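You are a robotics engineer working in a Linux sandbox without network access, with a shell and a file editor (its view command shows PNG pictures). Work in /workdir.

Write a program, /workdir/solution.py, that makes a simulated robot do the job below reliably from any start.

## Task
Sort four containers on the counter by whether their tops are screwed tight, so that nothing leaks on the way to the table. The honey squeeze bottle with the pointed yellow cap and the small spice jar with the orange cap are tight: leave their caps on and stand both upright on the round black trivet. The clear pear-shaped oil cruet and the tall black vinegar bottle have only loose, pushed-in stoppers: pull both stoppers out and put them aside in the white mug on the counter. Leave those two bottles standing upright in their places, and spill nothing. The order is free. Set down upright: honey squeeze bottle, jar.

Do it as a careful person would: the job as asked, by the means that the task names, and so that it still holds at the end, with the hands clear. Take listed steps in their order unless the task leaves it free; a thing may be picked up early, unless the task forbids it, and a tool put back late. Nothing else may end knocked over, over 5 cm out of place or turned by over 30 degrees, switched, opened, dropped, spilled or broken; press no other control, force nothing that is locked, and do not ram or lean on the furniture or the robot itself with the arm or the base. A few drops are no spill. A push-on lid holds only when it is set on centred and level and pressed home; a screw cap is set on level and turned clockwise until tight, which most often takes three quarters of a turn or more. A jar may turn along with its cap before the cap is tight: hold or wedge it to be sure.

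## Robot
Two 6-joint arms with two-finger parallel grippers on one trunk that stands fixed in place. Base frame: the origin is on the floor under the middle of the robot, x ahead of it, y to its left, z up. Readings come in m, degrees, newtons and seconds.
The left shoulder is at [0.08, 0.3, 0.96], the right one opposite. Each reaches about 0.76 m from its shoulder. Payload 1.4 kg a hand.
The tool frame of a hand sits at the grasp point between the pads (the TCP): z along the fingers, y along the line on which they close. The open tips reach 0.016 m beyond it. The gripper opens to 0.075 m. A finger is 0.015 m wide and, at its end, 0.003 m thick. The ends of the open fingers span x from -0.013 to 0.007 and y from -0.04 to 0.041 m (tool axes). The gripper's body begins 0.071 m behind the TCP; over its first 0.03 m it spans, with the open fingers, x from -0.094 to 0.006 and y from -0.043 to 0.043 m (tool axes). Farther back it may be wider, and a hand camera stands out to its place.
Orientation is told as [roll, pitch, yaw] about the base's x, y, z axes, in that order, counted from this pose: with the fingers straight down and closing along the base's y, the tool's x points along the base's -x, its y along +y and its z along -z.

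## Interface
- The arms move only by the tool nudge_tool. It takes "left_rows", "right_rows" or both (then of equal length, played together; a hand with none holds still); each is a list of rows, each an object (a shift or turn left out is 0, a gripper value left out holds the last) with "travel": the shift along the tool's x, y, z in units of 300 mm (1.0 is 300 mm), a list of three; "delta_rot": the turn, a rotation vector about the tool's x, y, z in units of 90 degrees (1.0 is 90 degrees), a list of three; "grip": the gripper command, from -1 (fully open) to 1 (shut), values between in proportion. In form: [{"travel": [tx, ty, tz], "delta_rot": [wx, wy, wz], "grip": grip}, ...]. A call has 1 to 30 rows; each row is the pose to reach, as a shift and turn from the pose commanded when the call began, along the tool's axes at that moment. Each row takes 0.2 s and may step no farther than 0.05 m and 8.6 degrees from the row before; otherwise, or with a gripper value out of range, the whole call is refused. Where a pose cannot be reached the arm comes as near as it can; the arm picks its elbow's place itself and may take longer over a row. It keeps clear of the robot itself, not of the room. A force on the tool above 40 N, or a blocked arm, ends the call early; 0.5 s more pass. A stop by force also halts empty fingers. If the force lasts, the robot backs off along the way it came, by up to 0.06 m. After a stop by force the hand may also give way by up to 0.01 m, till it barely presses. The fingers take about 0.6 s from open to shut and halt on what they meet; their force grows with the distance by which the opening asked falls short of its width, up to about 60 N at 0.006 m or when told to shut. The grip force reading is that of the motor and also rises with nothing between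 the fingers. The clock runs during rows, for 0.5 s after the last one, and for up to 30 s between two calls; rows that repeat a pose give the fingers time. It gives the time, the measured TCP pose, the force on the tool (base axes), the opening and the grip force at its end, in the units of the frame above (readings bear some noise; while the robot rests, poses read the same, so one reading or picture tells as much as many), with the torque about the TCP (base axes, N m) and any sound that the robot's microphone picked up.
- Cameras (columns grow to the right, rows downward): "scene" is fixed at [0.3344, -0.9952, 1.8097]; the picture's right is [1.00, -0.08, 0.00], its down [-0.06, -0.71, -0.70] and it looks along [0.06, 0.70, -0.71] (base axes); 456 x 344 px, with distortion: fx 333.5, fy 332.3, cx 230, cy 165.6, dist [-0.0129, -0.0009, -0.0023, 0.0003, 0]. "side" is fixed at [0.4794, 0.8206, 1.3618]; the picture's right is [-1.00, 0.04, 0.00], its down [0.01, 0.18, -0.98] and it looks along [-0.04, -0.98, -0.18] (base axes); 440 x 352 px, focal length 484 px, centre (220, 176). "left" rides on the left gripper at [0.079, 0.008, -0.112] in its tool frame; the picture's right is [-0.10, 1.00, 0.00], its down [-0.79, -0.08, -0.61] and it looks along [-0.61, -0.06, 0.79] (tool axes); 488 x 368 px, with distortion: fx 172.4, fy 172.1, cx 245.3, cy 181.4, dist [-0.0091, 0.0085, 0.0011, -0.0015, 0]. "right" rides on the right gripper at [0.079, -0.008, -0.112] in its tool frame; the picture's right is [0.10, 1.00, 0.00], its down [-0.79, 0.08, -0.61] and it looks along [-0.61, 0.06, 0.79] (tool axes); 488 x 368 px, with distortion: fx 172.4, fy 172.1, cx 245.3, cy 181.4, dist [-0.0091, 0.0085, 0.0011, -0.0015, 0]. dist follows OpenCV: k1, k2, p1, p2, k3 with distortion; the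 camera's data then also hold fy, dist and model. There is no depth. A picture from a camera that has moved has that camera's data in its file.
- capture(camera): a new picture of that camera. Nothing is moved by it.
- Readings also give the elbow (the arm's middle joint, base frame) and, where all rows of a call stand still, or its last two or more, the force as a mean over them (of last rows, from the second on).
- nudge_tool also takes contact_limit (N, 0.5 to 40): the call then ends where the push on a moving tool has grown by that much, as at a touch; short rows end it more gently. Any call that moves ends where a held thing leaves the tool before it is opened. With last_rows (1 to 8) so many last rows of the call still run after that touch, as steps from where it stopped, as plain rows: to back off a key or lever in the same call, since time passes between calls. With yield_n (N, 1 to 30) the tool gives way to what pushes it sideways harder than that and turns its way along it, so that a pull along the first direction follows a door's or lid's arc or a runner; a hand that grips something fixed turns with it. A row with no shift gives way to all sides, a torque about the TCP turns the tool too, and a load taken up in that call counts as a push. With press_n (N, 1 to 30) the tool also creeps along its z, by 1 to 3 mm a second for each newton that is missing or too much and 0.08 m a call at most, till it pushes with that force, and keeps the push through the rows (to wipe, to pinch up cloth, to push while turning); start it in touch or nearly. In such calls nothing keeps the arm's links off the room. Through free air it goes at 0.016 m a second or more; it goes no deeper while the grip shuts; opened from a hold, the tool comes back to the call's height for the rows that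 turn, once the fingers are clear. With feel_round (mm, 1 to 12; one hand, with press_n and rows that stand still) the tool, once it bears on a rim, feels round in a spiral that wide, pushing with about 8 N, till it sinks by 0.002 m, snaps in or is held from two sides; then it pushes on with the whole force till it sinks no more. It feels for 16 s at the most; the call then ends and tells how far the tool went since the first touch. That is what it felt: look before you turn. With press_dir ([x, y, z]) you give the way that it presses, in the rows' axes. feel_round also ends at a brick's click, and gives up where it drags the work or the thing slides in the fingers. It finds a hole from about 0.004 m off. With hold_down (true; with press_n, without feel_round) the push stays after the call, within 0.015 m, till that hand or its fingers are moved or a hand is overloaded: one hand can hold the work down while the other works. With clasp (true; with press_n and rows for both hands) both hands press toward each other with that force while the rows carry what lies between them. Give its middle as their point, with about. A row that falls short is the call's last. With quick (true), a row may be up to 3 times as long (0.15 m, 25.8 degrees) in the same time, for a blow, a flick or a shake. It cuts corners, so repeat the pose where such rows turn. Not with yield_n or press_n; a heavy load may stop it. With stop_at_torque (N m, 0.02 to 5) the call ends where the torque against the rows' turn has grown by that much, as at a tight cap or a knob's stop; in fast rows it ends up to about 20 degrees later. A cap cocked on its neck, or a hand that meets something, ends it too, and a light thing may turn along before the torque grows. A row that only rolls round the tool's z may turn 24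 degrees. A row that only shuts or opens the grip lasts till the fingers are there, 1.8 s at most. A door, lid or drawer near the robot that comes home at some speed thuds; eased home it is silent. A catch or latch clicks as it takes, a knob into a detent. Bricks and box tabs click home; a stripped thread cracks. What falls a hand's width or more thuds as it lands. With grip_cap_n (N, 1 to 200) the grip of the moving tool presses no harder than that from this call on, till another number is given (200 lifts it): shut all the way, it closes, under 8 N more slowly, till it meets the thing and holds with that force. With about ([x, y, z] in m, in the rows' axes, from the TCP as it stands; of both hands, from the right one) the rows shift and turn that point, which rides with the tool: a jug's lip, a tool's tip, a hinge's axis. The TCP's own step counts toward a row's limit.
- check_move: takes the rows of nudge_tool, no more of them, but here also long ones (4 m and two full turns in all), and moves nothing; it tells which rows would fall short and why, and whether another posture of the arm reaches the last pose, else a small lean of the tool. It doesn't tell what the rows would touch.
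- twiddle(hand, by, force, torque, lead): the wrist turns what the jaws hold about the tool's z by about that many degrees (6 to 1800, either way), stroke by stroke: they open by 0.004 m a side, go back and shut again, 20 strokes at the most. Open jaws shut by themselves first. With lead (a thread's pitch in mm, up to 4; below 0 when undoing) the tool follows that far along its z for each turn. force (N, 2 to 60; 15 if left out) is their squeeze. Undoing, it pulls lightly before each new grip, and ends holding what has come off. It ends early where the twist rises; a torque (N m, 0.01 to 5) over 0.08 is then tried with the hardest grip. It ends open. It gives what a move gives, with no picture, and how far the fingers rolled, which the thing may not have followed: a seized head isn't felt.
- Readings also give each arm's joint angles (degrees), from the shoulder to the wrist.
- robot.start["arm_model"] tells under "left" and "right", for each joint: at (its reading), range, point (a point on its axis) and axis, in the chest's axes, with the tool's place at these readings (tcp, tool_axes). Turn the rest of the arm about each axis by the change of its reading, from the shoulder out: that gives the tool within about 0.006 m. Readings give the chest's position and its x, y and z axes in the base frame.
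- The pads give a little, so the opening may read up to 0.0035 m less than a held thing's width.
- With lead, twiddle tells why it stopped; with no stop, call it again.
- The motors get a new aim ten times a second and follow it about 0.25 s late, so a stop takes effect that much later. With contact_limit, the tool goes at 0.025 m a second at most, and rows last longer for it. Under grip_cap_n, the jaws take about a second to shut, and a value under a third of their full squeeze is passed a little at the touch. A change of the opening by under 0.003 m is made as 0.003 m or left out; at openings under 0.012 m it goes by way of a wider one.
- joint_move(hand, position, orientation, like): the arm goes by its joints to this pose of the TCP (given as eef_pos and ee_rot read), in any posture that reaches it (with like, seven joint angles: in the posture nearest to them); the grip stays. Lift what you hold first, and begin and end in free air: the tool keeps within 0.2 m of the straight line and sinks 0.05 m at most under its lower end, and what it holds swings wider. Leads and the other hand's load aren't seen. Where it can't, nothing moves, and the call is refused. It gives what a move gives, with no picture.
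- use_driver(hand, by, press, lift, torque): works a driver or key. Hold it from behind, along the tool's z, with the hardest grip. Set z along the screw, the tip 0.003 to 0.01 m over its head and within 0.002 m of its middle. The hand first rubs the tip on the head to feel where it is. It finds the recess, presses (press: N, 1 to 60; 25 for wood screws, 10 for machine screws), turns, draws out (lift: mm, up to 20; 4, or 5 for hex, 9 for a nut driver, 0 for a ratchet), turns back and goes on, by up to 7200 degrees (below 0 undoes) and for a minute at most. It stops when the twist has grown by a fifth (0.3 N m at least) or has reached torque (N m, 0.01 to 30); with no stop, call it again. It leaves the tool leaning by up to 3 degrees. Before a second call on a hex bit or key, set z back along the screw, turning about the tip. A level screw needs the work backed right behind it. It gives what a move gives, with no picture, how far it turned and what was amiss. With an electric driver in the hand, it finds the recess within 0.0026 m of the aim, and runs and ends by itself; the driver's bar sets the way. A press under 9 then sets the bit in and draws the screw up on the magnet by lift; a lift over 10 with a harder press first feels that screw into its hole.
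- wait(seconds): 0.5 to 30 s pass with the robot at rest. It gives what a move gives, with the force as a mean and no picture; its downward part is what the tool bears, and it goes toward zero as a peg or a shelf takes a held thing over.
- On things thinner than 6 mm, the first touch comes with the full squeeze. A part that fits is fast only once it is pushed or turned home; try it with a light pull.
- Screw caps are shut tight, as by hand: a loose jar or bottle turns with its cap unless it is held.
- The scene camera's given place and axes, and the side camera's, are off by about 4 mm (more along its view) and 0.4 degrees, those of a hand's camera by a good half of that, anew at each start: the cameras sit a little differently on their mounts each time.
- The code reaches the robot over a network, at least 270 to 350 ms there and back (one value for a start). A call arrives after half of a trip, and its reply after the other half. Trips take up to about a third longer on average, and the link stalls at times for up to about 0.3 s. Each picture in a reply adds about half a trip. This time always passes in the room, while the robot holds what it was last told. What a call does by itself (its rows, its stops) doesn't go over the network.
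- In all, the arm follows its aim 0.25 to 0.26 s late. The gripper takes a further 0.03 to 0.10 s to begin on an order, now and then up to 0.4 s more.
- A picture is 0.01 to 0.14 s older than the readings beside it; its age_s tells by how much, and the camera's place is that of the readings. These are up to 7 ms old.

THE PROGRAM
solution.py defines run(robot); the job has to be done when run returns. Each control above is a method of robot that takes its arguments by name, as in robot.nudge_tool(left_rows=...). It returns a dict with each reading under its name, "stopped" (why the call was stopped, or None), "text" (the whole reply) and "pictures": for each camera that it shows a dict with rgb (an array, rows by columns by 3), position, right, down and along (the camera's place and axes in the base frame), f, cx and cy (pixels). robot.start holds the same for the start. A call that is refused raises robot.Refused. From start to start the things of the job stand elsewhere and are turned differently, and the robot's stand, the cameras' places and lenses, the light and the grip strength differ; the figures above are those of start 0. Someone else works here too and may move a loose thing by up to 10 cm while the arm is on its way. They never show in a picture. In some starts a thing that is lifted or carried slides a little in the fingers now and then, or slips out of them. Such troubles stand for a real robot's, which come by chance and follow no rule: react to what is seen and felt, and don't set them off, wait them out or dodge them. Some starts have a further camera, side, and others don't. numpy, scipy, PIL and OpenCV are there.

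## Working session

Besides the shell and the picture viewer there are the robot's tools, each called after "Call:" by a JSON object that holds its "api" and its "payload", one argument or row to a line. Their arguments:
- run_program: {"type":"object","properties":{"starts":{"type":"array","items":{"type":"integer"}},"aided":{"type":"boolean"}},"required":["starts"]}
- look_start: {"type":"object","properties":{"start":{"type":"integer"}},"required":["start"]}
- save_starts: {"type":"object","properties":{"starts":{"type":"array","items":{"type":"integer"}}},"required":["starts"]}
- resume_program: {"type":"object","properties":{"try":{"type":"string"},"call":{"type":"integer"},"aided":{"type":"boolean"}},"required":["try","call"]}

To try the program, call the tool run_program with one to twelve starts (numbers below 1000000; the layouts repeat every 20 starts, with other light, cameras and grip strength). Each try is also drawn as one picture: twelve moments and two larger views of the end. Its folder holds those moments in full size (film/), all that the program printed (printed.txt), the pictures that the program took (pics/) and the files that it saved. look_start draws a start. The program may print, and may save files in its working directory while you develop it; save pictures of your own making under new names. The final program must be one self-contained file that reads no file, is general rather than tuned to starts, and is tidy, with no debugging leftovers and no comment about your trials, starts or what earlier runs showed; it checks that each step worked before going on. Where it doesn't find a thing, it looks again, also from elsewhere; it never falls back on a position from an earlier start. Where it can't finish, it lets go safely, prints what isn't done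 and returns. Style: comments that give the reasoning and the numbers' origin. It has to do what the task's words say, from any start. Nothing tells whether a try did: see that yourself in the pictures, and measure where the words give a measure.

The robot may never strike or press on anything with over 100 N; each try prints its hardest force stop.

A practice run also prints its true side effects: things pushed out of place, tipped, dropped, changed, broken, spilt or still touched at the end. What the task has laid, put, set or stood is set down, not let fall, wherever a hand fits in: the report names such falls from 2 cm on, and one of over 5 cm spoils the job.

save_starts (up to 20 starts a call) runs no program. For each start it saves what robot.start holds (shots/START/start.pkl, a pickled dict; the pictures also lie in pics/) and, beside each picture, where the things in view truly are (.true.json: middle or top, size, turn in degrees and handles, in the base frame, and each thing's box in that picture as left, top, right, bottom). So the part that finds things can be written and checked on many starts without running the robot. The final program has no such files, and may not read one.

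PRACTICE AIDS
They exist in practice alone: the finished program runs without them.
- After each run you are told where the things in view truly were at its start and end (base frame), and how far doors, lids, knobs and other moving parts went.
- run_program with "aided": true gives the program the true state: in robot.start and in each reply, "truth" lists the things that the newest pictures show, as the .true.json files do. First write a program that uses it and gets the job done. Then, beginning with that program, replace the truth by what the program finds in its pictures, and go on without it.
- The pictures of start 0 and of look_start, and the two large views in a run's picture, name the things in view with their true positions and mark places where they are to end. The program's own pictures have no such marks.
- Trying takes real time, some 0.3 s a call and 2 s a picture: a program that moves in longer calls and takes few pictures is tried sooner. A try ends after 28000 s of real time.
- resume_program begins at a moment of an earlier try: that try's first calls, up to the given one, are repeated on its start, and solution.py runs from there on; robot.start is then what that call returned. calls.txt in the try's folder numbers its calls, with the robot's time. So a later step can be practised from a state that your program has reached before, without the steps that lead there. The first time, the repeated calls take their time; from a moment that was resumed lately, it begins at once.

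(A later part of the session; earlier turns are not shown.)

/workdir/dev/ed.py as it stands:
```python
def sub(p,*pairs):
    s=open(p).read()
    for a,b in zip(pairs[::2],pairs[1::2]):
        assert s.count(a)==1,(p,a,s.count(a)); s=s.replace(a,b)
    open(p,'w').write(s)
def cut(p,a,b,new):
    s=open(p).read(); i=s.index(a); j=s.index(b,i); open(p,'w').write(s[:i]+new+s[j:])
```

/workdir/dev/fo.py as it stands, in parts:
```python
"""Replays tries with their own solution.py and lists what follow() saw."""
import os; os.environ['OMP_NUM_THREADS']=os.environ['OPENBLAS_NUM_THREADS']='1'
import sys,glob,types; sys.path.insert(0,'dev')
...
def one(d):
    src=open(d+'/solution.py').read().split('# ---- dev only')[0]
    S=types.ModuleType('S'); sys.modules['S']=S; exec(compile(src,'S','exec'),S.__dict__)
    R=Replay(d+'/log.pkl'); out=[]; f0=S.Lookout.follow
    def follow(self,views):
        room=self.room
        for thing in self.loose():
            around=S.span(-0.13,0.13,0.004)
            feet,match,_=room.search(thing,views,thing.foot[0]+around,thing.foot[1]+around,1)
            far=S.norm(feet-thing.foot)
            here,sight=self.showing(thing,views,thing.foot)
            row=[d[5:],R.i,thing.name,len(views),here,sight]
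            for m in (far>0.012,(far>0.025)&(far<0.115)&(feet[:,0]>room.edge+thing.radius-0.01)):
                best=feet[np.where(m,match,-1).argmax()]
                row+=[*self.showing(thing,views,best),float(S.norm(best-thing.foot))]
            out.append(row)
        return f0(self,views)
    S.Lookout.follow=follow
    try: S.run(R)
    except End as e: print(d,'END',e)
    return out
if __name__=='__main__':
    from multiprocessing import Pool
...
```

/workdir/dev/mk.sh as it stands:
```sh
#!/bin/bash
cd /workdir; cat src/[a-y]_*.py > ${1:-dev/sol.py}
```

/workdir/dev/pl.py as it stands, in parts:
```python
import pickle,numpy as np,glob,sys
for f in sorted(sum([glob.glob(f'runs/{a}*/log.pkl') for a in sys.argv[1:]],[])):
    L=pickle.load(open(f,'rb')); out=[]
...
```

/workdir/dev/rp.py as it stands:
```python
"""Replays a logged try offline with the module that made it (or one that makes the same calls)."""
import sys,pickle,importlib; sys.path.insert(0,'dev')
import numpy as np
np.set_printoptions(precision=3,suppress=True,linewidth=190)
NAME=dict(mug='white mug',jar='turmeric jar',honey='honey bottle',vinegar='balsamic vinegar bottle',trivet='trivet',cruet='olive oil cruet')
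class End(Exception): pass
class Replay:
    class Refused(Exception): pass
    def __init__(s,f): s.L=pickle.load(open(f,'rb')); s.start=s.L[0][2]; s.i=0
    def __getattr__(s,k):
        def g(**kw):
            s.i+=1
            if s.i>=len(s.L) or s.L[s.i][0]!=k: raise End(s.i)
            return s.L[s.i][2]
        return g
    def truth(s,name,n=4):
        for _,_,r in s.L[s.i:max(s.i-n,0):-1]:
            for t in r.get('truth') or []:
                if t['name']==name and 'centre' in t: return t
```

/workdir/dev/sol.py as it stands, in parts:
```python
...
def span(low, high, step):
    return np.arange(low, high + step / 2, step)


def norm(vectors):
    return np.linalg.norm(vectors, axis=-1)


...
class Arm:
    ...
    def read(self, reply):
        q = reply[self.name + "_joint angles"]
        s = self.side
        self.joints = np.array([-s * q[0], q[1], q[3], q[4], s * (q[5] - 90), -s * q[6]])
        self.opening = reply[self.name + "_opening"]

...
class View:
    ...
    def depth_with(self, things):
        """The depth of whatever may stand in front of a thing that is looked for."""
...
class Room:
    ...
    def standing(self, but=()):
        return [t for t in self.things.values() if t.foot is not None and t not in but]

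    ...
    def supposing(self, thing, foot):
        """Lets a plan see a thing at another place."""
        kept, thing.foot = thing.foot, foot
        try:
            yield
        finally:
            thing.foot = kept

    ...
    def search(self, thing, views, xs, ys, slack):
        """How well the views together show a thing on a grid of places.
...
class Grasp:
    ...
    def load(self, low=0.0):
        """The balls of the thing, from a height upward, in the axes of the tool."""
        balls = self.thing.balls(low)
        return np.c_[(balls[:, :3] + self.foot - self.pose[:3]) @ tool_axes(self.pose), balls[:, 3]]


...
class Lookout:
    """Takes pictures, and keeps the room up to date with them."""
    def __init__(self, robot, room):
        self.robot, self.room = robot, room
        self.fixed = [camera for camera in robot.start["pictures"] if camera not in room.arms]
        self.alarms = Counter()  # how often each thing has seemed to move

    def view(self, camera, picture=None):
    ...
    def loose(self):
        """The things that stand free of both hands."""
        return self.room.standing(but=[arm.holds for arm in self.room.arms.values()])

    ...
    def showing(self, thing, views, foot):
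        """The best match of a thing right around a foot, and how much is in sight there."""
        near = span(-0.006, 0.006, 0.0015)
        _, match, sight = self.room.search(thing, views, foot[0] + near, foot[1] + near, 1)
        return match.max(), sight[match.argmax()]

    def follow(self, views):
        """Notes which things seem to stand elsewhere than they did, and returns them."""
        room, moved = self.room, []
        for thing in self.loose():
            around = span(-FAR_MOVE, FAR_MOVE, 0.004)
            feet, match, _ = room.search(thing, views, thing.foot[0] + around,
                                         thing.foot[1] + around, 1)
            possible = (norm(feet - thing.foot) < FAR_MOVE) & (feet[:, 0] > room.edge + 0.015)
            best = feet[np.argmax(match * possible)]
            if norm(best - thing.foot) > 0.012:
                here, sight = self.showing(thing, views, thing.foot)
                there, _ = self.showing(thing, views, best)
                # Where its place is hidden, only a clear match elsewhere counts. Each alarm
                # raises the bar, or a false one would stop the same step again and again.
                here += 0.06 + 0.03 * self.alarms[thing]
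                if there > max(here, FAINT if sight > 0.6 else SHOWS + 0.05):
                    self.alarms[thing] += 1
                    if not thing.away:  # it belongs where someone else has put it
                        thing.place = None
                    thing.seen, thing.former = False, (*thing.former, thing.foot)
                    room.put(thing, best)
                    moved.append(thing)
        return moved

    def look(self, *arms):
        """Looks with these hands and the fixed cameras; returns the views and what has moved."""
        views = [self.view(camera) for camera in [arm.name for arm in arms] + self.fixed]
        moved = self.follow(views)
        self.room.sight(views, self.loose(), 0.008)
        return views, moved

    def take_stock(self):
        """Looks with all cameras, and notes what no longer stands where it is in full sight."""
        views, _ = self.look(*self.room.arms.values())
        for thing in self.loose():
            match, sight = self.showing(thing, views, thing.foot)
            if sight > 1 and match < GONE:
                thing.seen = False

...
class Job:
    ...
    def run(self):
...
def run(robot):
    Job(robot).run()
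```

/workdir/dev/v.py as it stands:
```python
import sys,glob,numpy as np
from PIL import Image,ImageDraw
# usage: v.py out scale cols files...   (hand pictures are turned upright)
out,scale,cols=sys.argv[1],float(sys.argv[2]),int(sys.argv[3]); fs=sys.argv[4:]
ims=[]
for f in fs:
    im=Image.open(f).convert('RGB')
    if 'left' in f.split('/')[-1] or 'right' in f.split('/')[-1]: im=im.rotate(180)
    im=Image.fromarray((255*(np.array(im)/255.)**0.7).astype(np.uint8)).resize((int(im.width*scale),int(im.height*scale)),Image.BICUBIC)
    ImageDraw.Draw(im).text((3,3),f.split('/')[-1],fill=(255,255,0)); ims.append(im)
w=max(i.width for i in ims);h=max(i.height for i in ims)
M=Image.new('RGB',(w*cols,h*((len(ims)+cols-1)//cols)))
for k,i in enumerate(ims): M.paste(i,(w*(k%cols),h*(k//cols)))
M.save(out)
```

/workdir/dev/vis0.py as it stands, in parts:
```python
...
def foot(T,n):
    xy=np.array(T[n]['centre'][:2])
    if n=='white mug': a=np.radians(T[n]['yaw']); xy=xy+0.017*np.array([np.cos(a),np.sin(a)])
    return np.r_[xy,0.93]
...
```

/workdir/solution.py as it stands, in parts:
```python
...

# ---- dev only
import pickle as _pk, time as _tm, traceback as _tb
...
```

Call:
{"api": "run_program", "payload": {
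  "starts": [27,28,29,30,31,32,33,34],
  "aided": true
}}

```text
start 27: the program ran to its end; ended at 419 s after 225 calls; force stops 0; side effects: none; picture: runs/019_start27/film.png
truly, at the start (base frame, m): honey bottle middle [0.587, -0.128, 0.997], turned 15.0 degrees; trivet top [0.531, -0.386, 0.948], turned 49.0 degrees; turmeric jar middle [0.665, 0.017, 0.98], turned 174.0 degrees; olive oil cruet middle [0.529, 0.259, 1.047], turned 86.0 degrees; olive oil cruet stopper middle [0.529, 0.259, 1.184], turned 86.0 degrees; white mug middle [0.474, -0.162, 0.981], turned -129.0 degrees; balsamic vinegar bottle middle [0.576, 0.086, 1.062], turned -99.0 degrees; balsamic vinegar bottle stopper middle [0.576, 0.086, 1.21], turned -99.0 degrees; trivet middle [0.531, -0.386, 0.939], turned 49.0 degrees; far right drawer middle [0.618, -0.303, 0.806], slid to 0.0 (shut 0.0, open 0.38); rear right burner knob middle [0.358, 0.624, 0.774], turned to 0.0 degrees (shut 0.0, open 180.0); right top drawer middle [0.618, 0.164, 0.806], slid to 0.0 (shut 0.0, open 0.38); honey bottle cap middle [0.587, -0.128, 1.075], turned 15.0 degrees; glass butter dish middle [0.735, -0.31, 0.936], turned -96.0 degrees; butter middle [0.735, -0.307, 0.95], turned -96.0 degrees; butter dish cover middle [0.735, -0.31, 0.961], turned -96.0 degrees
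truly, at the end (base frame, m): honey bottle middle [0.508, -0.417, 1.015], turned 79.0 degrees; trivet top [0.531, -0.386, 0.948], turned 49.0 degrees; turmeric jar middle [0.549, -0.36, 0.998], turned 140.0 degrees; olive oil cruet middle [0.529, 0.258, 1.047], turned 86.0 degrees; olive oil cruet stopper middle [0.466, -0.178, 0.997], turned 51.0 degrees; white mug middle [0.474, -0.162, 0.981], turned -129.0 degrees; balsamic vinegar bottle middle [0.576, 0.086, 1.062], turned -99.0 degrees; honey bottle cap middle [0.508, -0.417, 1.093], turned 79.0 degrees; turmeric jar cap middle [0.549, -0.36, 1.042], turned 140.0 degrees; trivet middle [0.531, -0.386, 0.939], turned 49.0 degrees
truly, parts that move: far right drawer slides from 0 (shut) to 380 (open) mm: 0 at the start, 0 to 0 on the way, 0 at the end; rear right burner knob turns from 0 (shut) to 180 (open) degrees: 0 at the start, 0 to 0 on the way, 0 at the end; right top drawer slides from 0 (shut) to 380 (open) mm: 0 at the start, 0 to 0 on the way, 0 at the end; microwave door button turns from 0 (shut) to 12 (open) degrees: -0 at the start, -0 to -0 on the way, -0 at the end; right browning dial turns from -125 (shut) to 125 (open) degrees: 25 at the start, 25 to 25 on the way, 25 at the end; left browning dial turns from -125 (shut) to 125 (open) degrees: 25 at the start, 25 to 25 on the way, 25 at the end; right toaster lever slides from 0 (shut) to 56 (open) mm: -0 at the start, -0 to -0 on the way, -0 at the end; left toaster lever slides from 0 (shut) to 56 (open) mm: -0 at the start, -0 to -0 on the way, -0 at the end
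Trouble with the honey bottle: the oil cruet stands elsewhere now.
Done.

start 28: the program ran to its end; ended at 358 s after 196 calls; force stops 0; side effects: none; picture: runs/019_start28/film.png
truly, at the start (base frame, m): honey bottle middle [0.688, -0.176, 0.997], turned 37.0 degrees; trivet top [0.572, -0.368, 0.948], turned -60.0 degrees; turmeric jar middle [0.585, -0.192, 0.98], turned 64.0 degrees; olive oil cruet middle [0.654, 0.228, 1.047], turned 166.0 degrees; olive oil cruet stopper middle [0.654, 0.228, 1.184], turned 166.0 degrees; white mug middle [0.547, 0.022, 0.981], turned 4.0 degrees; balsamic vinegar bottle middle [0.647, 0.046, 1.062], turned 98.0 degrees; balsamic vinegar bottle stopper middle [0.647, 0.046, 1.21], turned 98.0 degrees; trivet middle [0.572, -0.368, 0.939], turned -60.0 degrees; rear right burner knob middle [0.408, 0.574, 0.774], turned to 0.0 degrees (shut 0.0, open 180.0); turmeric jar cap middle [0.585, -0.192, 1.024], turned 64.0 degrees; far right drawer middle [0.668, -0.354, 0.806], slid to 0.0 (shut 0.0, open 0.38); front right burner knob middle [0.408, 0.661, 0.774], turned to 0.0 degrees (shut 0.0, open 180.0); right top drawer middle [0.668, 0.114, 0.806], slid to 0.0 (shut 0.0, open 0.38); honey bottle cap middle [0.688, -0.176, 1.075], turned 37.0 degrees
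truly, at the end (base frame, m): honey bottle middle [0.608, -0.37, 1.015], turned -4.0 degrees; trivet top [0.572, -0.368, 0.948], turned -60.0 degrees; turmeric jar middle [0.534, -0.363, 0.998], turned 45.0 degrees; olive oil cruet middle [0.651, 0.228, 1.047], turned 169.0 degrees; white mug middle [0.547, 0.022, 0.981], turned 4.0 degrees; balsamic vinegar bottle middle [0.647, 0.046, 1.063], turned 98.0 degrees; turmeric jar cap middle [0.534, -0.363, 1.042], turned 45.0 degrees; honey bottle cap middle [0.608, -0.37, 1.093], turned -4.0 degrees; trivet middle [0.572, -0.368, 0.939], turned -60.0 degrees
truly, parts that move: rear right burner knob turns from 0 (shut) to 180 (open) degrees: 0 at the start, 0 to 0 on the way, 0 at the end; far right drawer slides from 0 (shut) to 380 (open) mm: 0 at the start, 0 to 0 on the way, 0 at the end; front right burner knob turns from 0 (shut) to 180 (open) degrees: 0 at the start, 0 to 0 on the way, 0 at the end; right top drawer slides from 0 (shut) to 380 (open) mm: 0 at the start, 0 to 0 on the way, 0 at the end; right browning dial turns from -125 (shut) to 125 (open) degrees: 25 at the start, 25 to 25 on the way, 25 at the end; left browning dial turns from -125 (shut) to 125 (open) degrees: 25 at the start, 25 to 25 on the way, 25 at the end; right toaster lever slides from 0 (shut) to 56 (open) mm: -0 at the start, -0 to -0 on the way, -0 at the end; left toaster lever slides from 0 (shut) to 56 (open) mm: -0 at the start, -0 to -0 on the way, -0 at the end
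Done.

start 29: the program ran to its end; ended at 404 s after 216 calls; force stops 0; side effects: none; picture: runs/019_start29/film.png
truly, at the start (base frame, m): honey bottle middle [0.696, 0.013, 0.997], turned -124.0 degrees; trivet top [0.536, -0.215, 0.948], turned -78.0 degrees; turmeric jar middle [0.716, 0.085, 0.98], turned -176.0 degrees; olive oil cruet middle [0.631, 0.342, 1.047], turned 44.0 degrees; olive oil cruet stopper middle [0.631, 0.342, 1.184], turned 44.0 degrees; white mug middle [0.547, 0.089, 0.981], turned 25.0 degrees; balsamic vinegar bottle middle [0.627, 0.224, 1.062], turned 24.0 degrees; balsamic vinegar bottle stopper middle [0.627, 0.224, 1.21], turned 24.0 degrees; trivet middle [0.536, -0.215, 0.939], turned -78.0 degrees; right top drawer middle [0.668, 0.314, 0.806], slid to 0.0 (shut 0.0, open 0.38); far right drawer middle [0.668, -0.153, 0.806], slid to 0.0 (shut 0.0, open 0.38)
truly, at the end (base frame, m): honey bottle middle [0.567, -0.208, 1.015], turned -145.0 degrees; trivet top [0.536, -0.215, 0.948], turned -78.0 degrees; turmeric jar middle [0.499, -0.222, 0.998], turned 153.0 degrees; olive oil cruet middle [0.628, 0.342, 1.047], turned 44.0 degrees; white mug middle [0.547, 0.089, 0.981], turned 25.0 degrees; balsamic vinegar bottle middle [0.627, 0.223, 1.062], turned 22.0 degrees; turmeric jar cap middle [0.499, -0.222, 1.042], turned 153.0 degrees; honey bottle cap middle [0.567, -0.208, 1.093], turned -145.0 degrees; trivet middle [0.536, -0.215, 0.939], turned -78.0 degrees
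truly, parts that move: right top drawer slides from 0 (shut) to 380 (open) mm: 0 at the start, 0 to 0 on the way, 0 at the end; far right drawer slides from 0 (shut) to 380 (open) mm: 0 at the start, 0 to 0 on the way, 0 at the end; left browning dial turns from -125 (shut) to 125 (open) degrees: 25 at the start, 25 to 25 on the way, 25 at the end; right browning dial turns from -125 (shut) to 125 (open) degrees: 25 at the start, 25 to 25 on the way, 25 at the end; left toaster lever slides from 0 (shut) to 56 (open) mm: -0 at the start, -0 to -0 on the way, -0 at the end; right toaster lever slides from 0 (shut) to 56 (open) mm: -0 at the start, -0 to -0 on the way, -0 at the end; left toaster cancel button slides from 0 (shut) to 2 (open) mm: -0 at the start, -0 to -0 on the way, -0 at the end; right toaster cancel button slides from 0 (shut) to 2 (open) mm: -0 at the start, -0 to -0 on the way, -0 at the end
Done.

start 30: the program ran to its end; ended at 421 s after 236 calls; force stops 0; side effects: none; picture: runs/019_start30/film.png
truly, at the start (base frame, m): honey bottle middle [0.591, -0.337, 0.997], turned 156.0 degrees; trivet top [0.506, -0.492, 0.948], turned -4.0 degrees; turmeric jar middle [0.666, -0.295, 0.98], turned -58.0 degrees; olive oil cruet middle [0.504, 0.117, 1.047], turned 5.0 degrees; olive oil cruet stopper middle [0.504, 0.117, 1.184], turned 5.0 degrees; white mug middle [0.481, -0.268, 0.981], turned -11.0 degrees; balsamic vinegar bottle middle [0.572, -0.093, 1.062], turned -110.0 degrees; balsamic vinegar bottle stopper middle [0.572, -0.093, 1.21], turned -110.0 degrees; rear right burner knob middle [0.358, 0.424, 0.774], turned to 0.0 degrees (shut 0.0, open 180.0); trivet middle [0.506, -0.492, 0.939], turned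 -4.0 degrees; front right burner knob middle [0.358, 0.511, 0.774], turned to 0.0 degrees (shut 0.0, open 180.0); honey bottle cap middle [0.591, -0.337, 1.075], turned 156.0 degrees; far right drawer middle [0.618, -0.503, 0.806], slid to 0.0 (shut 0.0, open 0.38); turmeric jar cap middle [0.666, -0.295, 1.024], turned -58.0 degrees; right top drawer middle [0.618, -0.036, 0.806], slid to 0.0 (shut 0.0, open 0.38); right burner grate middle [0.7, 0.401, 0.917], turned -90.0 degrees
truly, at the end (base frame, m): honey bottle middle [0.536, -0.504, 1.015], turned 78.0 degrees; trivet top [0.506, -0.492, 0.948], turned -4.0 degrees; turmeric jar middle [0.469, -0.475, 0.998], turned -104.0 degrees; olive oil cruet middle [0.504, 0.117, 1.047], turned 6.0 degrees; white mug middle [0.481, -0.268, 0.981], turned -11.0 degrees; balsamic vinegar bottle middle [0.571, -0.093, 1.063], turned -107.0 degrees; balsamic vinegar bottle stopper middle [0.501, -0.272, 0.997], turned -94.0 degrees; turmeric jar cap middle [0.469, -0.475, 1.042], turned -104.0 degrees; honey bottle cap middle [0.536, -0.504, 1.093], turned 78.0 degrees; trivet middle [0.506, -0.492, 0.939], turned -4.0 degrees; rear right burner knob middle [0.358, 0.424, 0.774], turned to 0.0 degrees (shut 0.0, open 180.0); microwave door button middle [0.667, -0.291, 1.389], turned to -0.0 degrees (shut 0.0, open 12.0)
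truly, parts that move: rear right burner knob turns from 0 (shut) to 180 (open) degrees: 0 at the start, 0 to 0 on the way, 0 at the end; front right burner knob turns from 0 (shut) to 180 (open) degrees: 0 at the start, 0 to 0 on the way, 0 at the end; far right drawer slides from 0 (shut) to 380 (open) mm: 0 at the start, 0 to 0 on the way, 0 at the end; right top drawer slides from 0 (shut) to 380 (open) mm: 0 at the start, 0 to 0 on the way, 0 at the end; microwave door button turns from 0 (shut) to 12 (open) degrees: -0 at the start, -0 to -0 on the way, -0 at the end; left browning dial turns from -125 (shut) to 125 (open) degrees: 25 at the start, 25 to 25 on the way, 25 at the end; right browning dial turns from -125 (shut) to 125 (open) degrees: 25 at the start, 25 to 25 on the way, 25 at the end; left toaster lever slides from 0 (shut) to 56 (open) mm: -0 at the start, -0 to -0 on the way, -0 at the end
Trouble with the vinegar bottle: the oil cruet stands elsewhere now.
Trouble with the oil cruet: the left hand has no free way.
Trouble with the oil cruet: the left hand has no free way.
Done.

start 31: the program ran to its end; ended at 382 s after 204 calls; force stops 0; side effects: none; picture: runs/019_start31/film.png
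truly, at the start (base frame, m): honey bottle middle [0.762, -0.136, 0.997], turned 15.0 degrees; trivet top [0.651, -0.329, 0.948], turned -77.0 degrees; turmeric jar middle [0.749, -0.043, 0.98], turned -154.0 degrees; olive oil cruet middle [0.623, 0.355, 1.047], turned -41.0 degrees; olive oil cruet stopper middle [0.623, 0.355, 1.184], turned -41.0 degrees; white mug middle [0.567, -0.105, 0.981], turned -139.0 degrees; balsamic vinegar bottle middle [0.666, 0.063, 1.062], turned -74.0 degrees; balsamic vinegar bottle stopper middle [0.666, 0.063, 1.21], turned -74.0 degrees; trivet middle [0.651, -0.329, 0.939], turned -77.0 degrees; far right drawer middle [0.718, -0.303, 0.806], slid to 0.0 (shut 0.0, open 0.38); rear right burner knob middle [0.458, 0.624, 0.774], turned to 0.0 degrees (shut 0.0, open 180.0); right top drawer middle [0.718, 0.164, 0.806], slid to 0.0 (shut 0.0, open 0.38); glass butter dish middle [0.835, -0.31, 0.936], turned -96.0 degrees; honey bottle cap middle [0.762, -0.136, 1.075], turned 15.0 degrees; butter middle [0.835, -0.307, 0.95], turned -96.0 degrees; butter dish cover middle [0.835, -0.31, 0.961], turned -96.0 degrees
truly, at the end (base frame, m): honey bottle middle [0.68, -0.324, 1.015], turned -7.0 degrees; trivet top [0.651, -0.329, 0.948], turned -77.0 degrees; turmeric jar middle [0.611, -0.327, 0.998], turned 168.0 degrees; olive oil cruet middle [0.621, 0.355, 1.047], turned -41.0 degrees; white mug middle [0.567, -0.105, 0.981], turned -139.0 degrees; balsamic vinegar bottle middle [0.667, 0.064, 1.062], turned -77.0 degrees; turmeric jar cap middle [0.611, -0.327, 1.042], turned 168.0 degrees; honey bottle cap middle [0.68, -0.324, 1.093], turned -7.0 degrees; trivet middle [0.651, -0.329, 0.939], turned -77.0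 degrees
truly, parts that move: far right drawer slides from 0 (shut) to 380 (open) mm: 0 at the start, 0 to 0 on the way, 0 at the end; rear right burner knob turns from 0 (shut) to 180 (open) degrees: 0 at the start, 0 to 0 on the way, 0 at the end; right top drawer slides from 0 (shut) to 380 (open) mm: 0 at the start, 0 to 0 on the way, 0 at the end; left browning dial turns from -125 (shut) to 125 (open) degrees: 25 at the start, 25 to 25 on the way, 25 at the end; right browning dial turns from -125 (shut) to 125 (open) degrees: 25 at the start, 25 to 25 on the way, 25 at the end; left toaster lever slides from 0 (shut) to 56 (open) mm: -0 at the start, -0 to -0 on the way, -0 at the end; right toaster lever slides from 0 (shut) to 56 (open) mm: -0 at the start, -0 to -0 on the way, -0 at the end; left toaster cancel button slides from 0 (shut) to 2 (open) mm: -0 at the start, -0 to -0 on the way, -0 at the end
Done.

start 32: the program ran to its end; ended at 466 s after 261 calls; force stops 0; side effects: none; picture: runs/019_start32/film.png
truly, at the start (base frame, m): honey bottle middle [0.609, -0.261, 0.997], turned 113.0 degrees; trivet top [0.525, -0.464, 0.948], turned 84.0 degrees; turmeric jar middle [0.594, -0.185, 0.98], turned 20.0 degrees; olive oil cruet middle [0.625, 0.249, 1.047], turned 142.0 degrees; olive oil cruet stopper middle [0.625, 0.249, 1.184], turned 142.0 degrees; white mug middle [0.488, -0.219, 0.981], turned 59.0 degrees; balsamic vinegar bottle middle [0.573, 0.056, 1.062], turned -99.0 degrees; balsamic vinegar bottle stopper middle [0.573, 0.056, 1.21], turned -99.0 degrees; trivet middle [0.525, -0.464, 0.939], turned 84.0 degrees; rear right burner knob middle [0.358, 0.524, 0.774], turned to 0.0 degrees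 (shut 0.0, open 180.0); far right drawer middle [0.618, -0.403, 0.806], slid to 0.0 (shut 0.0, open 0.38); turmeric jar cap middle [0.594, -0.185, 1.024], turned 20.0 degrees; honey bottle cap middle [0.609, -0.261, 1.075], turned 113.0 degrees; right top drawer middle [0.618, 0.064, 0.806], slid to 0.0 (shut 0.0, open 0.38); glass butter dish middle [0.735, -0.41, 0.936], turned -96.0 degrees; butter middle [0.735, -0.407, 0.95], turned -96.0 degrees
truly, at the end (base frame, m): honey bottle middle [0.563, -0.48, 1.015], turned 37.0 degrees; trivet top [0.525, -0.464, 0.948], turned 84.0 degrees; turmeric jar middle [0.495, -0.456, 0.998], turned 18.0 degrees; olive oil cruet middle [0.625, 0.251, 1.047], turned 142.0 degrees; white mug middle [0.488, -0.219, 0.981], turned 59.0 degrees; balsamic vinegar bottle middle [0.573, 0.056, 1.062], turned -97.0 degrees; turmeric jar cap middle [0.495, -0.456, 1.042], turned 18.0 degrees; honey bottle cap middle [0.563, -0.48, 1.093], turned 37.0 degrees; trivet middle [0.525, -0.464, 0.939], turned 84.0 degrees; microwave door button middle [0.667, -0.191, 1.389], turned to -0.0 degrees (shut 0.0, open 12.0)
truly, parts that move: rear right burner knob turns from 0 (shut) to 180 (open) degrees: 0 at the start, 0 to 0 on the way, 0 at the end; far right drawer slides from 0 (shut) to 380 (open) mm: 0 at the start, 0 to 0 on the way, 0 at the end; right top drawer slides from 0 (shut) to 380 (open) mm: 0 at the start, 0 to 0 on the way, 0 at the end; microwave door button turns from 0 (shut) to 12 (open) degrees: -0 at the start, -0 to -0 on the way, -0 at the end; left browning dial turns from -125 (shut) to 125 (open) degrees: 25 at the start, 25 to 25 on the way, 25 at the end; right browning dial turns from -125 (shut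) to 125 (open) degrees: 25 at the start, 25 to 25 on the way, 25 at the end; left toaster lever slides from 0 (shut) to 56 (open) mm: -0 at the start, -0 to -0 on the way, -0 at the end; left toaster cancel button slides from 0 (shut) to 2 (open) mm: -0 at the start, -0 to -0 on the way, -0 at the end
Trouble with the vinegar bottle: the spice jar stands elsewhere now.
Trouble with the spice jar: the left hand has no free way.
Trouble with the spice jar: the left hand has no free way.
Done.

start 33: the program ran to its end; ended at 508 s after 267 calls; force stops 0; side effects: none; picture: runs/019_start33/film.png
truly, at the start (base frame, m): honey bottle middle [0.613, 0.087, 0.997], turned -9.0 degrees; trivet top [0.566, -0.245, 0.948], turned 23.0 degrees; turmeric jar middle [0.649, 0.22, 0.98], turned 69.0 degrees; olive oil cruet middle [0.5, 0.369, 1.047], turned -89.0 degrees; olive oil cruet stopper middle [0.5, 0.369, 1.184], turned -89.0 degrees; white mug middle [0.504, 0.225, 0.981], turned -25.0 degrees; balsamic vinegar bottle middle [0.667, 0.298, 1.062], turned -179.0 degrees; balsamic vinegar bottle stopper middle [0.667, 0.298, 1.21], turned -179.0 degrees; trivet middle [0.566, -0.245, 0.939], turned 23.0 degrees; right top drawer middle [0.668, 0.314, 0.806], slid to 0.0 (shut 0.0, open 0.38); turmeric jar cap middle [0.649, 0.22, 1.024], turned 69.0 degrees; far right drawer middle [0.668, -0.153, 0.806], slid to 0.0 (shut 0.0, open 0.38); honey bottle cap middle [0.613, 0.087, 1.075], turned -9.0 degrees
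truly, at the end (base frame, m): honey bottle middle [0.595, -0.235, 1.015], turned -36.0 degrees; trivet top [0.566, -0.245, 0.948], turned 23.0 degrees; turmeric jar middle [0.524, -0.245, 0.998], turned -9.0 degrees; olive oil cruet middle [0.499, 0.368, 1.047], turned -90.0 degrees; white mug middle [0.505, 0.225, 0.981], turned -24.0 degrees; balsamic vinegar bottle middle [0.665, 0.299, 1.063], turned 173.0 degrees; turmeric jar cap middle [0.524, -0.245, 1.042], turned -9.0 degrees; honey bottle cap middle [0.595, -0.235, 1.093], turned -36.0 degrees; trivet middle [0.566, -0.245, 0.939], turned 23.0 degrees
truly, parts that move: right top drawer slides from 0 (shut) to 380 (open) mm: 0 at the start, 0 to 0 on the way, 0 at the end; far right drawer slides from 0 (shut) to 380 (open) mm: 0 at the start, 0 to 0 on the way, 0 at the end; left browning dial turns from -125 (shut) to 125 (open) degrees: 25 at the start, 25 to 25 on the way, 25 at the end; right browning dial turns from -125 (shut) to 125 (open) degrees: 25 at the start, 25 to 25 on the way, 25 at the end; left toaster lever slides from 0 (shut) to 56 (open) mm: -0 at the start, -0 to -0 on the way, -0 at the end; right toaster lever slides from 0 (shut) to 56 (open) mm: -0 at the start, -0 to -0 on the way, -0 at the end; right toaster cancel button slides from 0 (shut) to 2 (open) mm: -0 at the start, -0 to -0 on the way, -0 at the end; microwave door button turns from 0 (shut) to 12 (open) degrees: -0 at the start, -0 to -0 on the way, -0 at the end
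Done.

start 34: the program ran to its end; ended at 401 s after 219 calls; force stops 0; side effects: none; picture: runs/019_start34/film.png
truly, at the start (base frame, m): honey bottle middle [0.623, -0.296, 0.997], turned -25.0 degrees; trivet top [0.483, -0.284, 0.948], turned -3.0 degrees; turmeric jar middle [0.628, 0.003, 0.98], turned 158.0 degrees; olive oil cruet middle [0.581, 0.357, 1.047], turned -54.0 degrees; olive oil cruet stopper middle [0.581, 0.357, 1.184], turned -54.0 degrees; white mug middle [0.477, -0.008, 0.981], turned 41.0 degrees; balsamic vinegar bottle middle [0.539, 0.114, 1.062], turned -62.0 degrees; balsamic vinegar bottle stopper middle [0.539, 0.114, 1.21], turned -62.0 degrees; trivet middle [0.483, -0.284, 0.939], turned -3.0 degrees; far right drawer middle [0.618, -0.303, 0.806], slid to 0.0 (shut 0.0, open 0.38); rear right burner knob middle [0.358, 0.624, 0.774], turned to 0.0 degrees (shut 0.0, open 180.0); right top drawer middle [0.618, 0.164, 0.806], slid to 0.0 (shut 0.0, open 0.38); honey bottle cap middle [0.623, -0.296, 1.075], turned -25.0 degrees; front right burner knob middle [0.358, 0.711, 0.774], turned to 0.0 degrees (shut 0.0, open 180.0); turmeric jar cap middle [0.628, 0.003, 1.024], turned 158.0 degrees; glass butter dish middle [0.735, -0.31, 0.936], turned -96.0 degrees
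truly, at the end (base frame, m): honey bottle middle [0.512, -0.284, 1.015], turned -24.0 degrees; trivet top [0.483, -0.284, 0.948], turned -2.0 degrees; turmeric jar middle [0.438, -0.284, 0.998], turned 103.0 degrees; olive oil cruet middle [0.579, 0.358, 1.047], turned -54.0 degrees; white mug middle [0.477, -0.008, 0.981], turned 41.0 degrees; balsamic vinegar bottle middle [0.539, 0.114, 1.062], turned -61.0 degrees; turmeric jar cap middle [0.438, -0.284, 1.042], turned 103.0 degrees; honey bottle cap middle [0.512, -0.284, 1.093], turned -24.0 degrees; trivet middle [0.483, -0.284, 0.939], turned -2.0 degrees
truly, parts that move: far right drawer slides from 0 (shut) to 380 (open) mm: 0 at the start, 0 to 0 on the way, 0 at the end; rear right burner knob turns from 0 (shut) to 180 (open) degrees: 0 at the start, 0 to 0 on the way, 0 at the end; right top drawer slides from 0 (shut) to 380 (open) mm: 0 at the start, 0 to 0 on the way, 0 at the end; front right burner knob turns from 0 (shut) to 180 (open) degrees: 0 at the start, 0 to 0 on the way, 0 at the end; microwave door button turns from 0 (shut) to 12 (open) degrees: -0 at the start, -0 to -0 on the way, -0 at the end; left browning dial turns from -125 (shut) to 125 (open) degrees: 25 at the start, 25 to 25 on the way, 25 at the end; right browning dial turns from -125 (shut) to 125 (open) degrees: 25 at the start, 25 to 25 on the way, 25 at the end; left toaster lever slides from 0 (shut) to 56 (open) mm: -0 at the start, -0 to -0 on the way, -0 at the end
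Trouble with the oil cruet: the mug stands elsewhere now.
Trouble with the mug: the left hand has no free way.
Trouble with the mug: the left hand has no free way.
Done.
```

```bash
cd /workdir && python dev/v.py /tmp/m.png 1.3 2 runs/016_start19/pics/20[4-7]_*.png
```

```text
(no output)
```

```bash
cd /workdir && for s in 27 30 32 34; do echo == $s; grep -B4 -A3 "PRINT Trouble" runs/019_start$s/trace.txt | grep -v "free_hand\|recover" | cut -c1-150; done; python dev/fo.py 019_start27 019_start30 019_start32 019_start34 >/dev/null; python - <<'E'
import pickle,numpy as np
R=pickle.load(open('/workdir/dev/fo.pkl','rb'))
for r in R:
    if r[9]>r[4]+0.03 or r[6]>r[4]+0.04: print(r[:4],np.round(r[4:],3))
E
```

```text
== 27
   locate honey bottle [-0.1 -0.4  0.7]
   move[129] r 2 [ 0.591 -0.13   1.017] [-27.  30.] miss [-1.  -1.1  1.6 -0.2 -0.2] w0.00 o69.0
   settle[129] [-1.  -1.1  1.6 -0.2 -0.2]
   look[132] ['oil cruet'] mug [-3,0,0] jar [-1,1,0] hon [-1,1,0] vin [-1,2,0] tri [-2,-3,0] cru [22,91,0]
PRINT Trouble with the honey bottle: the oil cruet stands elsewhere now.
== 30
[26] pull vinegar bottle left r h257 y59 p16 m24
   grip[27] r 0.06 None -> 0.0603
   move[28] r 1 [ 0.535 -0.158  1.187] [59. 16.] miss [ 1.3  1.2  3.1 -0.3 -0.2] w0.00 o60.3
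   look[31] ['oil cruet'] mug [1,-1,0] jar [3,-1,0] hon [1,-1,0] vin [2,-1,0] cru [-52,-108,0]
PRINT Trouble with the vinegar bottle: the oil cruet stands elsewhere now.
   move[32] r 1 [ 0.29 -0.3   1.18] [ 0. 48.] miss [-1.   1.   1.7 -0.1  0. ] w0.00 o60.3
--
   look[46] ['oil cruet'] mug [1,-1,0] jar [3,-1,0] hon [2,-1,0] vin [2,2,0] tri [-1,-1,0] cru [2,1,0]
PRINT Trouble with the oil cruet: the left hand has no free way.
--
   move[158] r 1 [ 0.404 -0.449  1.038] [-23.  10.] miss [ 0.2 -0.3  0.3  0.   0.1] w0.00 o63.2
   look[161]  mug [0,-1,0] jar [0,-3,0] hon [0,-1,0] vin [1,1,0] tri [-2,-1,0] cru [1,2,0]
   move[162] r 1 [ 0.29 -0.3   1.18] [ 0. 48.] miss [-0.   0.7 -0.1 -0.3  0.4] w0.00 o63.2
   look[166]  mug [1,0,0] jar [0,-2,0] hon [1,0,0] vin [2,2,0] tri [-2,0,0] cru [1,3,0]
PRINT Trouble with the oil cruet: the left hand has no free way.
== 32
   locate vinegar bottle [-6.3 -1.2  1.8]
   move[32] r 2 [0.569 0.06  1.189] [72.  0.] miss [-1.1  0.1  2.7  0.  -0.1] w0.00 o59.7
   settle[33] [-0.7 -0.7  2.3  0.  -0.1]
   look[36] ['spice jar'] mug [-3,-1,0] jar [-3,19,0] hon [-2,-1,0] vin [0,0,0] cru [-1,3,0]
PRINT Trouble with the vinegar bottle: the spice jar stands elsewhere now.
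   move[38] r 2 [ 0.29 -0.3   1.18] [ 0. 48.] miss [ 0.8  0.2  1.1 -0.2 -0.1] w0.00 o59.7
--
   look[50]  mug [-4,-2,0] jar [0,-2,0] hon [-1,-3,0] vin [1,0,0] tri [1,-4,0] cru [-1,3,0]
PRINT Trouble with the spice jar: the left hand has no free way.
--
   move[187] r 1 [ 0.426 -0.432  1.038] [-20.  46.] miss [-0.3 -0.3 -1.4 -0.1  0.4] w0.00 o63.5
   look[190]  mug [-3,-1,0] jar [-2,-2,0] hon [-2,-1,0] vin [-2,-1,0] tri [2,-4,0] cru [1,3,0]
   move[191] r 1 [ 0.29 -0.3   1.18] [ 0. 48.] miss [ 1.2 -0.5 -0.6  0.1  0.3] w0.00 o63.5
   look[195]  mug [-3,-1,0] jar [-2,-2,0] hon [-3,-1,0] vin [-2,0,0] tri [3,-3,0] cru [0,3,0]
PRINT Trouble with the spice jar: the left hand has no free way.
== 34
[60] take l h115 y6 p0 m25
   grip[61] l 0.075 None -> 0.0748
   move[62] l 1 [0.508 0.35  1.045] [6. 0.] miss [-0.5  0.8 -0.6  0.1  0.1] w0.00 o74.8
   look[65] ['mug'] mug [-58,34,0] jar [1,-1,0] hon [0,-2,0] vin [0,0,0] tri [-4,-1,0] cru [0,2,0]
PRINT Trouble with the oil cruet: the mug stands elsewhere now.
   move[66] l 1 [0.29 0.3  1.18] [ 0. 48.] miss [ 0.9  0.1 -0.1  0.2  0.3] w0.00 o74.8
--
   look[70] ['mug'] mug [-1,-1,0] jar [1,-1,0] hon [0,-2,0] vin [0,0,0] tri [-5,-2,0] cru [0,2,0]
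PRINT Trouble with the mug: the left hand has no free way.
--
   move[131] r 1 [ 0.37  -0.289  1.045] [ 2. 22.] miss [0.  0.1 0.5 0.  0. ] w0.00 o63.2
   look[134]  mug [-1,0,0] jar [0,-1,0] hon [0,-2,0] vin [0,-1,0] tri [-5,-2,0] cru [0,0,0]
   move[135] r 1 [ 0.29 -0.3   1.18] [ 0. 48.] miss [ 0.9  0.  -1.1  0.1  0.3] w0.00 o63.2
   look[139]  mug [-1,0,0] jar [0,-1,0] hon [0,-2,0] vin [0,0,0] tri [-4,-2,0] cru [0,1,0]
PRINT Trouble with the mug: the left hand has no free way.
['019_start27', 32, 'oil cruet', 3] [0.072 1.111 0.119 0.81  0.09  0.119 0.81  0.09 ]
['019_start27', 42, 'oil cruet', 3] [0.086 0.381 0.164 0.635 0.083 0.164 0.635 0.083]
['019_start27', 132, 'oil cruet', 3] [0.117 1.098 0.208 1.049 0.094 0.208 1.049 0.094]
['019_start27', 138, 'oil cruet', 4] [0.144 3.049 0.319 3.659 0.097 0.319 3.659 0.097]
['019_start27', 198, 'oil cruet', 3] [0.134 1.122 0.216 1.024 0.042 0.216 1.024 0.042]
['019_start30', 18, 'oil cruet', 3] [0.211 1.429 0.259 0.762 0.121 0.158 1.349 0.027]
['019_start30', 24, 'oil cruet', 3] [0.151 1.    0.183 0.714 0.092 0.183 0.714 0.092]
['019_start30', 31, 'oil cruet', 3] [0.127 0.73  0.239 0.714 0.094 0.239 0.714 0.094]
['019_start30', 46, 'oil cruet', 4] [0.065 3.984 0.294 3.698 0.126 0.285 3.698 0.114]
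['019_start30', 129, 'honey bottle', 3] [0.364 3.    0.417 3.    0.014 0.245 2.981 0.026]
['019_start30', 186, 'oil cruet', 3] [0.115 0.707 0.149 0.707 0.129 0.152 0.561 0.046]
['019_start30', 191, 'oil cruet', 3] [0.173 0.488 0.204 0.317 0.057 0.204 0.317 0.057]
['019_start32', 36, 'spice jar', 3] [0.333 0.6   0.397 0.686 0.015 0.39  0.686 0.026]
['019_start32', 44, 'spice jar', 3] [0.379 1.343 0.441 1.343 0.018 0.395 1.371 0.027]
['019_start34', 18, 'mug', 3] [0.231 1.461 0.269 1.366 0.064 0.269 1.366 0.064]
['019_start34', 65, 'mug', 3] [0.117 0.933 0.193 0.933 0.071 0.193 0.933 0.071]
['019_start34', 70, 'mug', 4] [0.099 2.933 0.499 2.911 0.071 0.499 2.911 0.071]
['019_start34', 112, 'mug', 3] [0.244 1.379 0.28  0.886 0.032 0.28  0.886 0.032]
['019_start34', 118, 'mug', 3] [0.153 1.065 0.189 0.867 0.028 0.189 0.867 0.028]
['019_start34', 148, 'mug', 3] [0.174 1.    0.225 1.    0.071 0.225 1.    0.071]
['019_start34', 153, 'mug', 3] [0.174 1.044 0.224 1.    0.071 0.224 1.    0.071]
['019_start34', 192, 'mug', 3] [0.176 1.044 0.223 1.    0.028 0.223 1.    0.028]
['019_start34', 200, 'mug', 3] [0.172 1.044 0.232 1.    0.035 0.232 1.    0.035]
```

```bash
cd /workdir && python - <<'E'
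import sys; sys.path.insert(0,'dev')
from ed import *
sub('src/h_look.py','''        self.alarms = Counter()  # how often each thing has seemed to move
''','''        self.stock = {}  # the fixed cameras' views at the last stock-taking
        self.alarms = Counter()  # how often each thing has seemed to move
''','''    def follow(self''','''    def change(self, thing, views, best):
        """How far the fixed cameras bear out a move, by comparing with their earlier views.

        Returns by how much the match has shifted from the old place to the new one, and in
        how many views' worth the two are in sight.
        """
        feet, shift, sight = np.array([thing.foot, best]), 0, 0
        for view in views:
            if view.camera in self.stock:
                earlier = self.stock[view.camera]
                earlier.eye, earlier.axes = view.eye, view.axes
                depth = view.depth_with(self.room.standing(but=[thing]))
                depth = np.minimum(depth, earlier.arm_depth)
                now, seen = view.match(thing.parts, feet, depth)
                shift += (now - earlier.match(thing.parts, feet, depth)[0]) @ [-1, 1]
                sight += seen.sum()
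        return shift / (sight + 0.1), sight

    def follow(self''','''        views, _ = self.look(*self.room.arms.values())
''','''        self.stock = {}
        views, _ = self.look(*self.room.arms.values())
        self.stock = {view.camera: view for view in views if not view.arm}
''')
E
dev/mk.sh; cat > dev/fo2.py <<'E'
"""Replays tries with their own solution.py; lists the change statistic of false and true moves."""
import os; os.environ['OMP_NUM_THREADS']=os.environ['OPENBLAS_NUM_THREADS']='1'
import sys,glob,types; sys.path.insert(0,'dev')
from rp import *
import sol as N
def one(d):
    src=open(d+'/solution.py').read().split('# ---- dev only')[0]
    S=types.ModuleType('S'); sys.modules['S']=S; exec(compile(src,'S','exec'),S.__dict__)
    R=Replay(d+'/log.pkl'); out=[]; f0=S.Lookout.follow; find0=S.Lookout.find
    def keep(self,views):
        self.stock={v.camera:v for v in views if not v.arm}; self.was={t:t.foot.copy() for t in self.room.standing()}
    def find(self,views,things): find0(self,views,things); keep(self,views)
    def follow(self,views):
        room=self.room
        for thing in self.loose() if len(views)==3 else ():
            was=self.was[thing]
            if S.norm(was-thing.foot)>0.02:
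                new=thing.foot
                with room.supposing(thing,was):
                    out.append(['T',d[5:],R.i,thing.name,*self.showing(thing,views,was),*self.showing(thing,views,new),*N.Lookout.change(self,thing,views,new),float(S.norm(new-was))])
                continue
            around=S.span(-0.12,0.12,0.004)
            feet,match,_=room.search(thing,views,thing.foot[0]+around,thing.foot[1]+around,1)
            far=S.norm(feet-thing.foot)
            best=feet[np.argmax(match*(far<0.12)*(far>0.012)*(feet[:,0]>room.edge+0.015))]
            out.append(['F',d[5:],R.i,thing.name,*self.showing(thing,views,thing.foot),*self.showing(thing,views,best),*N.Lookout.change(self,thing,views,best),float(S.norm(best-thing.foot))])
        r=f0(self,views)
        if len(views)==4: keep(self,views)
        return r
    S.Lookout.follow=follow; S.Lookout.find=find
    try: S.run(R)
    except End as e: print(d,'END',e)
    return out
if __name__=='__main__':
    from multiprocessing import Pool
    import pickle
    F=sorted(sum([glob.glob(f'runs/{a}') for a in sys.argv[1:]],[]))
    rows=sum(Pool(2,maxtasksperchild=1).map(one,F,1),[]); pickle.dump(rows,open('dev/fo2.pkl','wb'))
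E
time python dev/fo2.py '019_*' 018_start24 018_start23 018_start26 018_start12 | grep END; python - <<'E'
import pickle,numpy as np
np.set_printoptions(precision=2,suppress=True,linewidth=150)
R=pickle.load(open('/workdir/dev/fo2.pkl','rb'))
for kind in 'FT':
  for n in sorted({r[3] for r in R}):
    A=np.array([r[4:] for r in R if r[0]==kind and r[3]==n])
    if len(A):
        ok=A[:,5]>0.4
        print(kind,n,len(A),'blind',(~ok).sum(),'shift pct',np.percentile(A[ok,4],[0,5,50,95,99,100]))
print('false, would alarm or nearly')
for r in R:
    if r[0]=='F' and r[6]>r[4]+0.035: print(r[1:4],np.array(r[4:]))
print('true, weak')
for r in R:
    if r[0]=='T' and (r[6]<r[4]+0.08 or r[8]<0.08): print(r[1:4],np.array(r[4:]))
E
```

```text
F honey bottle 266 blind 0 shift pct [-0.06 -0.02 -0.    0.01  0.03  0.04]
F mug 290 blind 4 shift pct [-0.08 -0.02  0.    0.03  0.09  0.15]
F oil cruet 237 blind 1 shift pct [-0.05 -0.02  0.    0.07  0.12  0.15]
F spice jar 262 blind 1 shift pct [-0.04 -0.02 -0.    0.04  0.11  0.27]
F trivet 290 blind 0 shift pct [-0.02 -0.01  0.    0.02  0.02  0.04]
F vinegar bottle 252 blind 1 shift pct [-0.07 -0.03 -0.    0.02  0.04  0.07]
T honey bottle 12 blind 0 shift pct [0.29 0.3  0.43 0.5  0.52 0.52]
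T oil cruet 3 blind 0 shift pct [0.07 0.08 0.19 0.27 0.28 0.28]
T spice jar 15 blind 0 shift pct [-0.01  0.03  0.44  0.54  0.57  0.58]
false, would alarm or nearly
['018_start23', 84, 'trivet'] [0.17 0.31 0.24 0.33 0.02 0.71 0.02]
['018_start23', 89, 'trivet'] [0.14 0.33 0.21 0.31 0.01 0.64 0.02]
['018_start23', 124, 'spice jar'] [0.23 1.77 0.3  1.8  0.01 2.   0.01]
['018_start24', 204, 'mug'] [ 0.12  0.44  0.16  0.84 -0.01  1.24  0.09]
['018_start26', 18, 'spice jar'] [0.41 1.6  0.48 1.51 0.01 2.97 0.01]
['018_start26', 57, 'spice jar'] [ 0.38  1.4   0.42  1.34 -0.    2.83  0.01]
['018_start26', 72, 'oil cruet'] [0.19 1.46 0.25 1.43 0.09 2.06 0.01]
['019_start27', 32, 'oil cruet'] [0.07 1.11 0.13 1.16 0.1  2.   0.04]
['019_start27', 42, 'oil cruet'] [0.09 0.38 0.16 0.63 0.09 0.73 0.08]
['019_start27', 132, 'oil cruet'] [0.12 1.1  0.21 1.05 0.13 2.1  0.09]
['019_start27', 198, 'oil cruet'] [0.13 1.12 0.21 1.05 0.14 2.15 0.05]
['019_start28', 159, 'oil cruet'] [0.28 1.54 0.33 1.54 0.01 1.29 0.02]
['019_start30', 31, 'oil cruet'] [0.13 0.73 0.24 0.73 0.15 1.16 0.1 ]
['019_start31', 90, 'trivet'] [0.16 1.17 0.2  1.14 0.01 2.36 0.02]
['019_start31', 180, 'trivet'] [0.06 0.33 0.1  0.31 0.02 0.76 0.03]
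['019_start32', 36, 'spice jar'] [0.33 0.6  0.4  0.69 0.06 1.29 0.02]
['019_start34', 65, 'mug'] [0.12 0.93 0.19 0.93 0.   1.87 0.07]
['019_start34', 112, 'mug'] [ 0.24  1.38  0.28  0.89 -0.03  0.8   0.03]
['019_start34', 148, 'mug'] [ 0.17  1.    0.22  1.   -0.    2.02  0.04]
['019_start34', 153, 'mug'] [ 0.17  1.04  0.23  1.   -0.    2.    0.03]
['019_start34', 192, 'mug'] [0.18 1.04 0.22 1.   0.   2.   0.03]
['019_start34', 200, 'mug'] [ 0.17  1.04  0.23  1.   -0.01  2.02  0.04]
true, weak
['018_start26', 170, 'spice jar'] [0.07 1.49 0.21 1.14 0.05 0.91 0.08]
['019_start30', 38, 'oil cruet'] [0.16 1.   0.15 1.44 0.07 2.54 0.12]
['019_start32', 44, 'spice jar'] [ 0.44  1.34  0.38  1.34 -0.01  1.34  0.02]
real	7m0.680s
user	13m19.586s
sys	0m3.112s
```

```bash
cd /workdir && cat > /tmp/a.py <<'E'
import pickle,numpy as np,cv2
rows=[]
for d,i in (('019_start27',132),('019_start30',31)):
    L=pickle.load(open(f'/workdir/runs/{d}/log.pkl','rb'))
    ims=[]
    for k,kw,r in L[i-2:i+1]:
        for c,p in r['pictures'].items():
            im=p['rgb'].copy()
            if c in('left','right'): im=im[::-1,::-1].copy()
            ims.append(cv2.resize(im,(480,370)))
    rows.append(np.hstack(ims))
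cv2.imwrite('/tmp/m.png',np.vstack(rows)[...,::-1])
E
python /tmp/a.py
```

```text
(no output)
```

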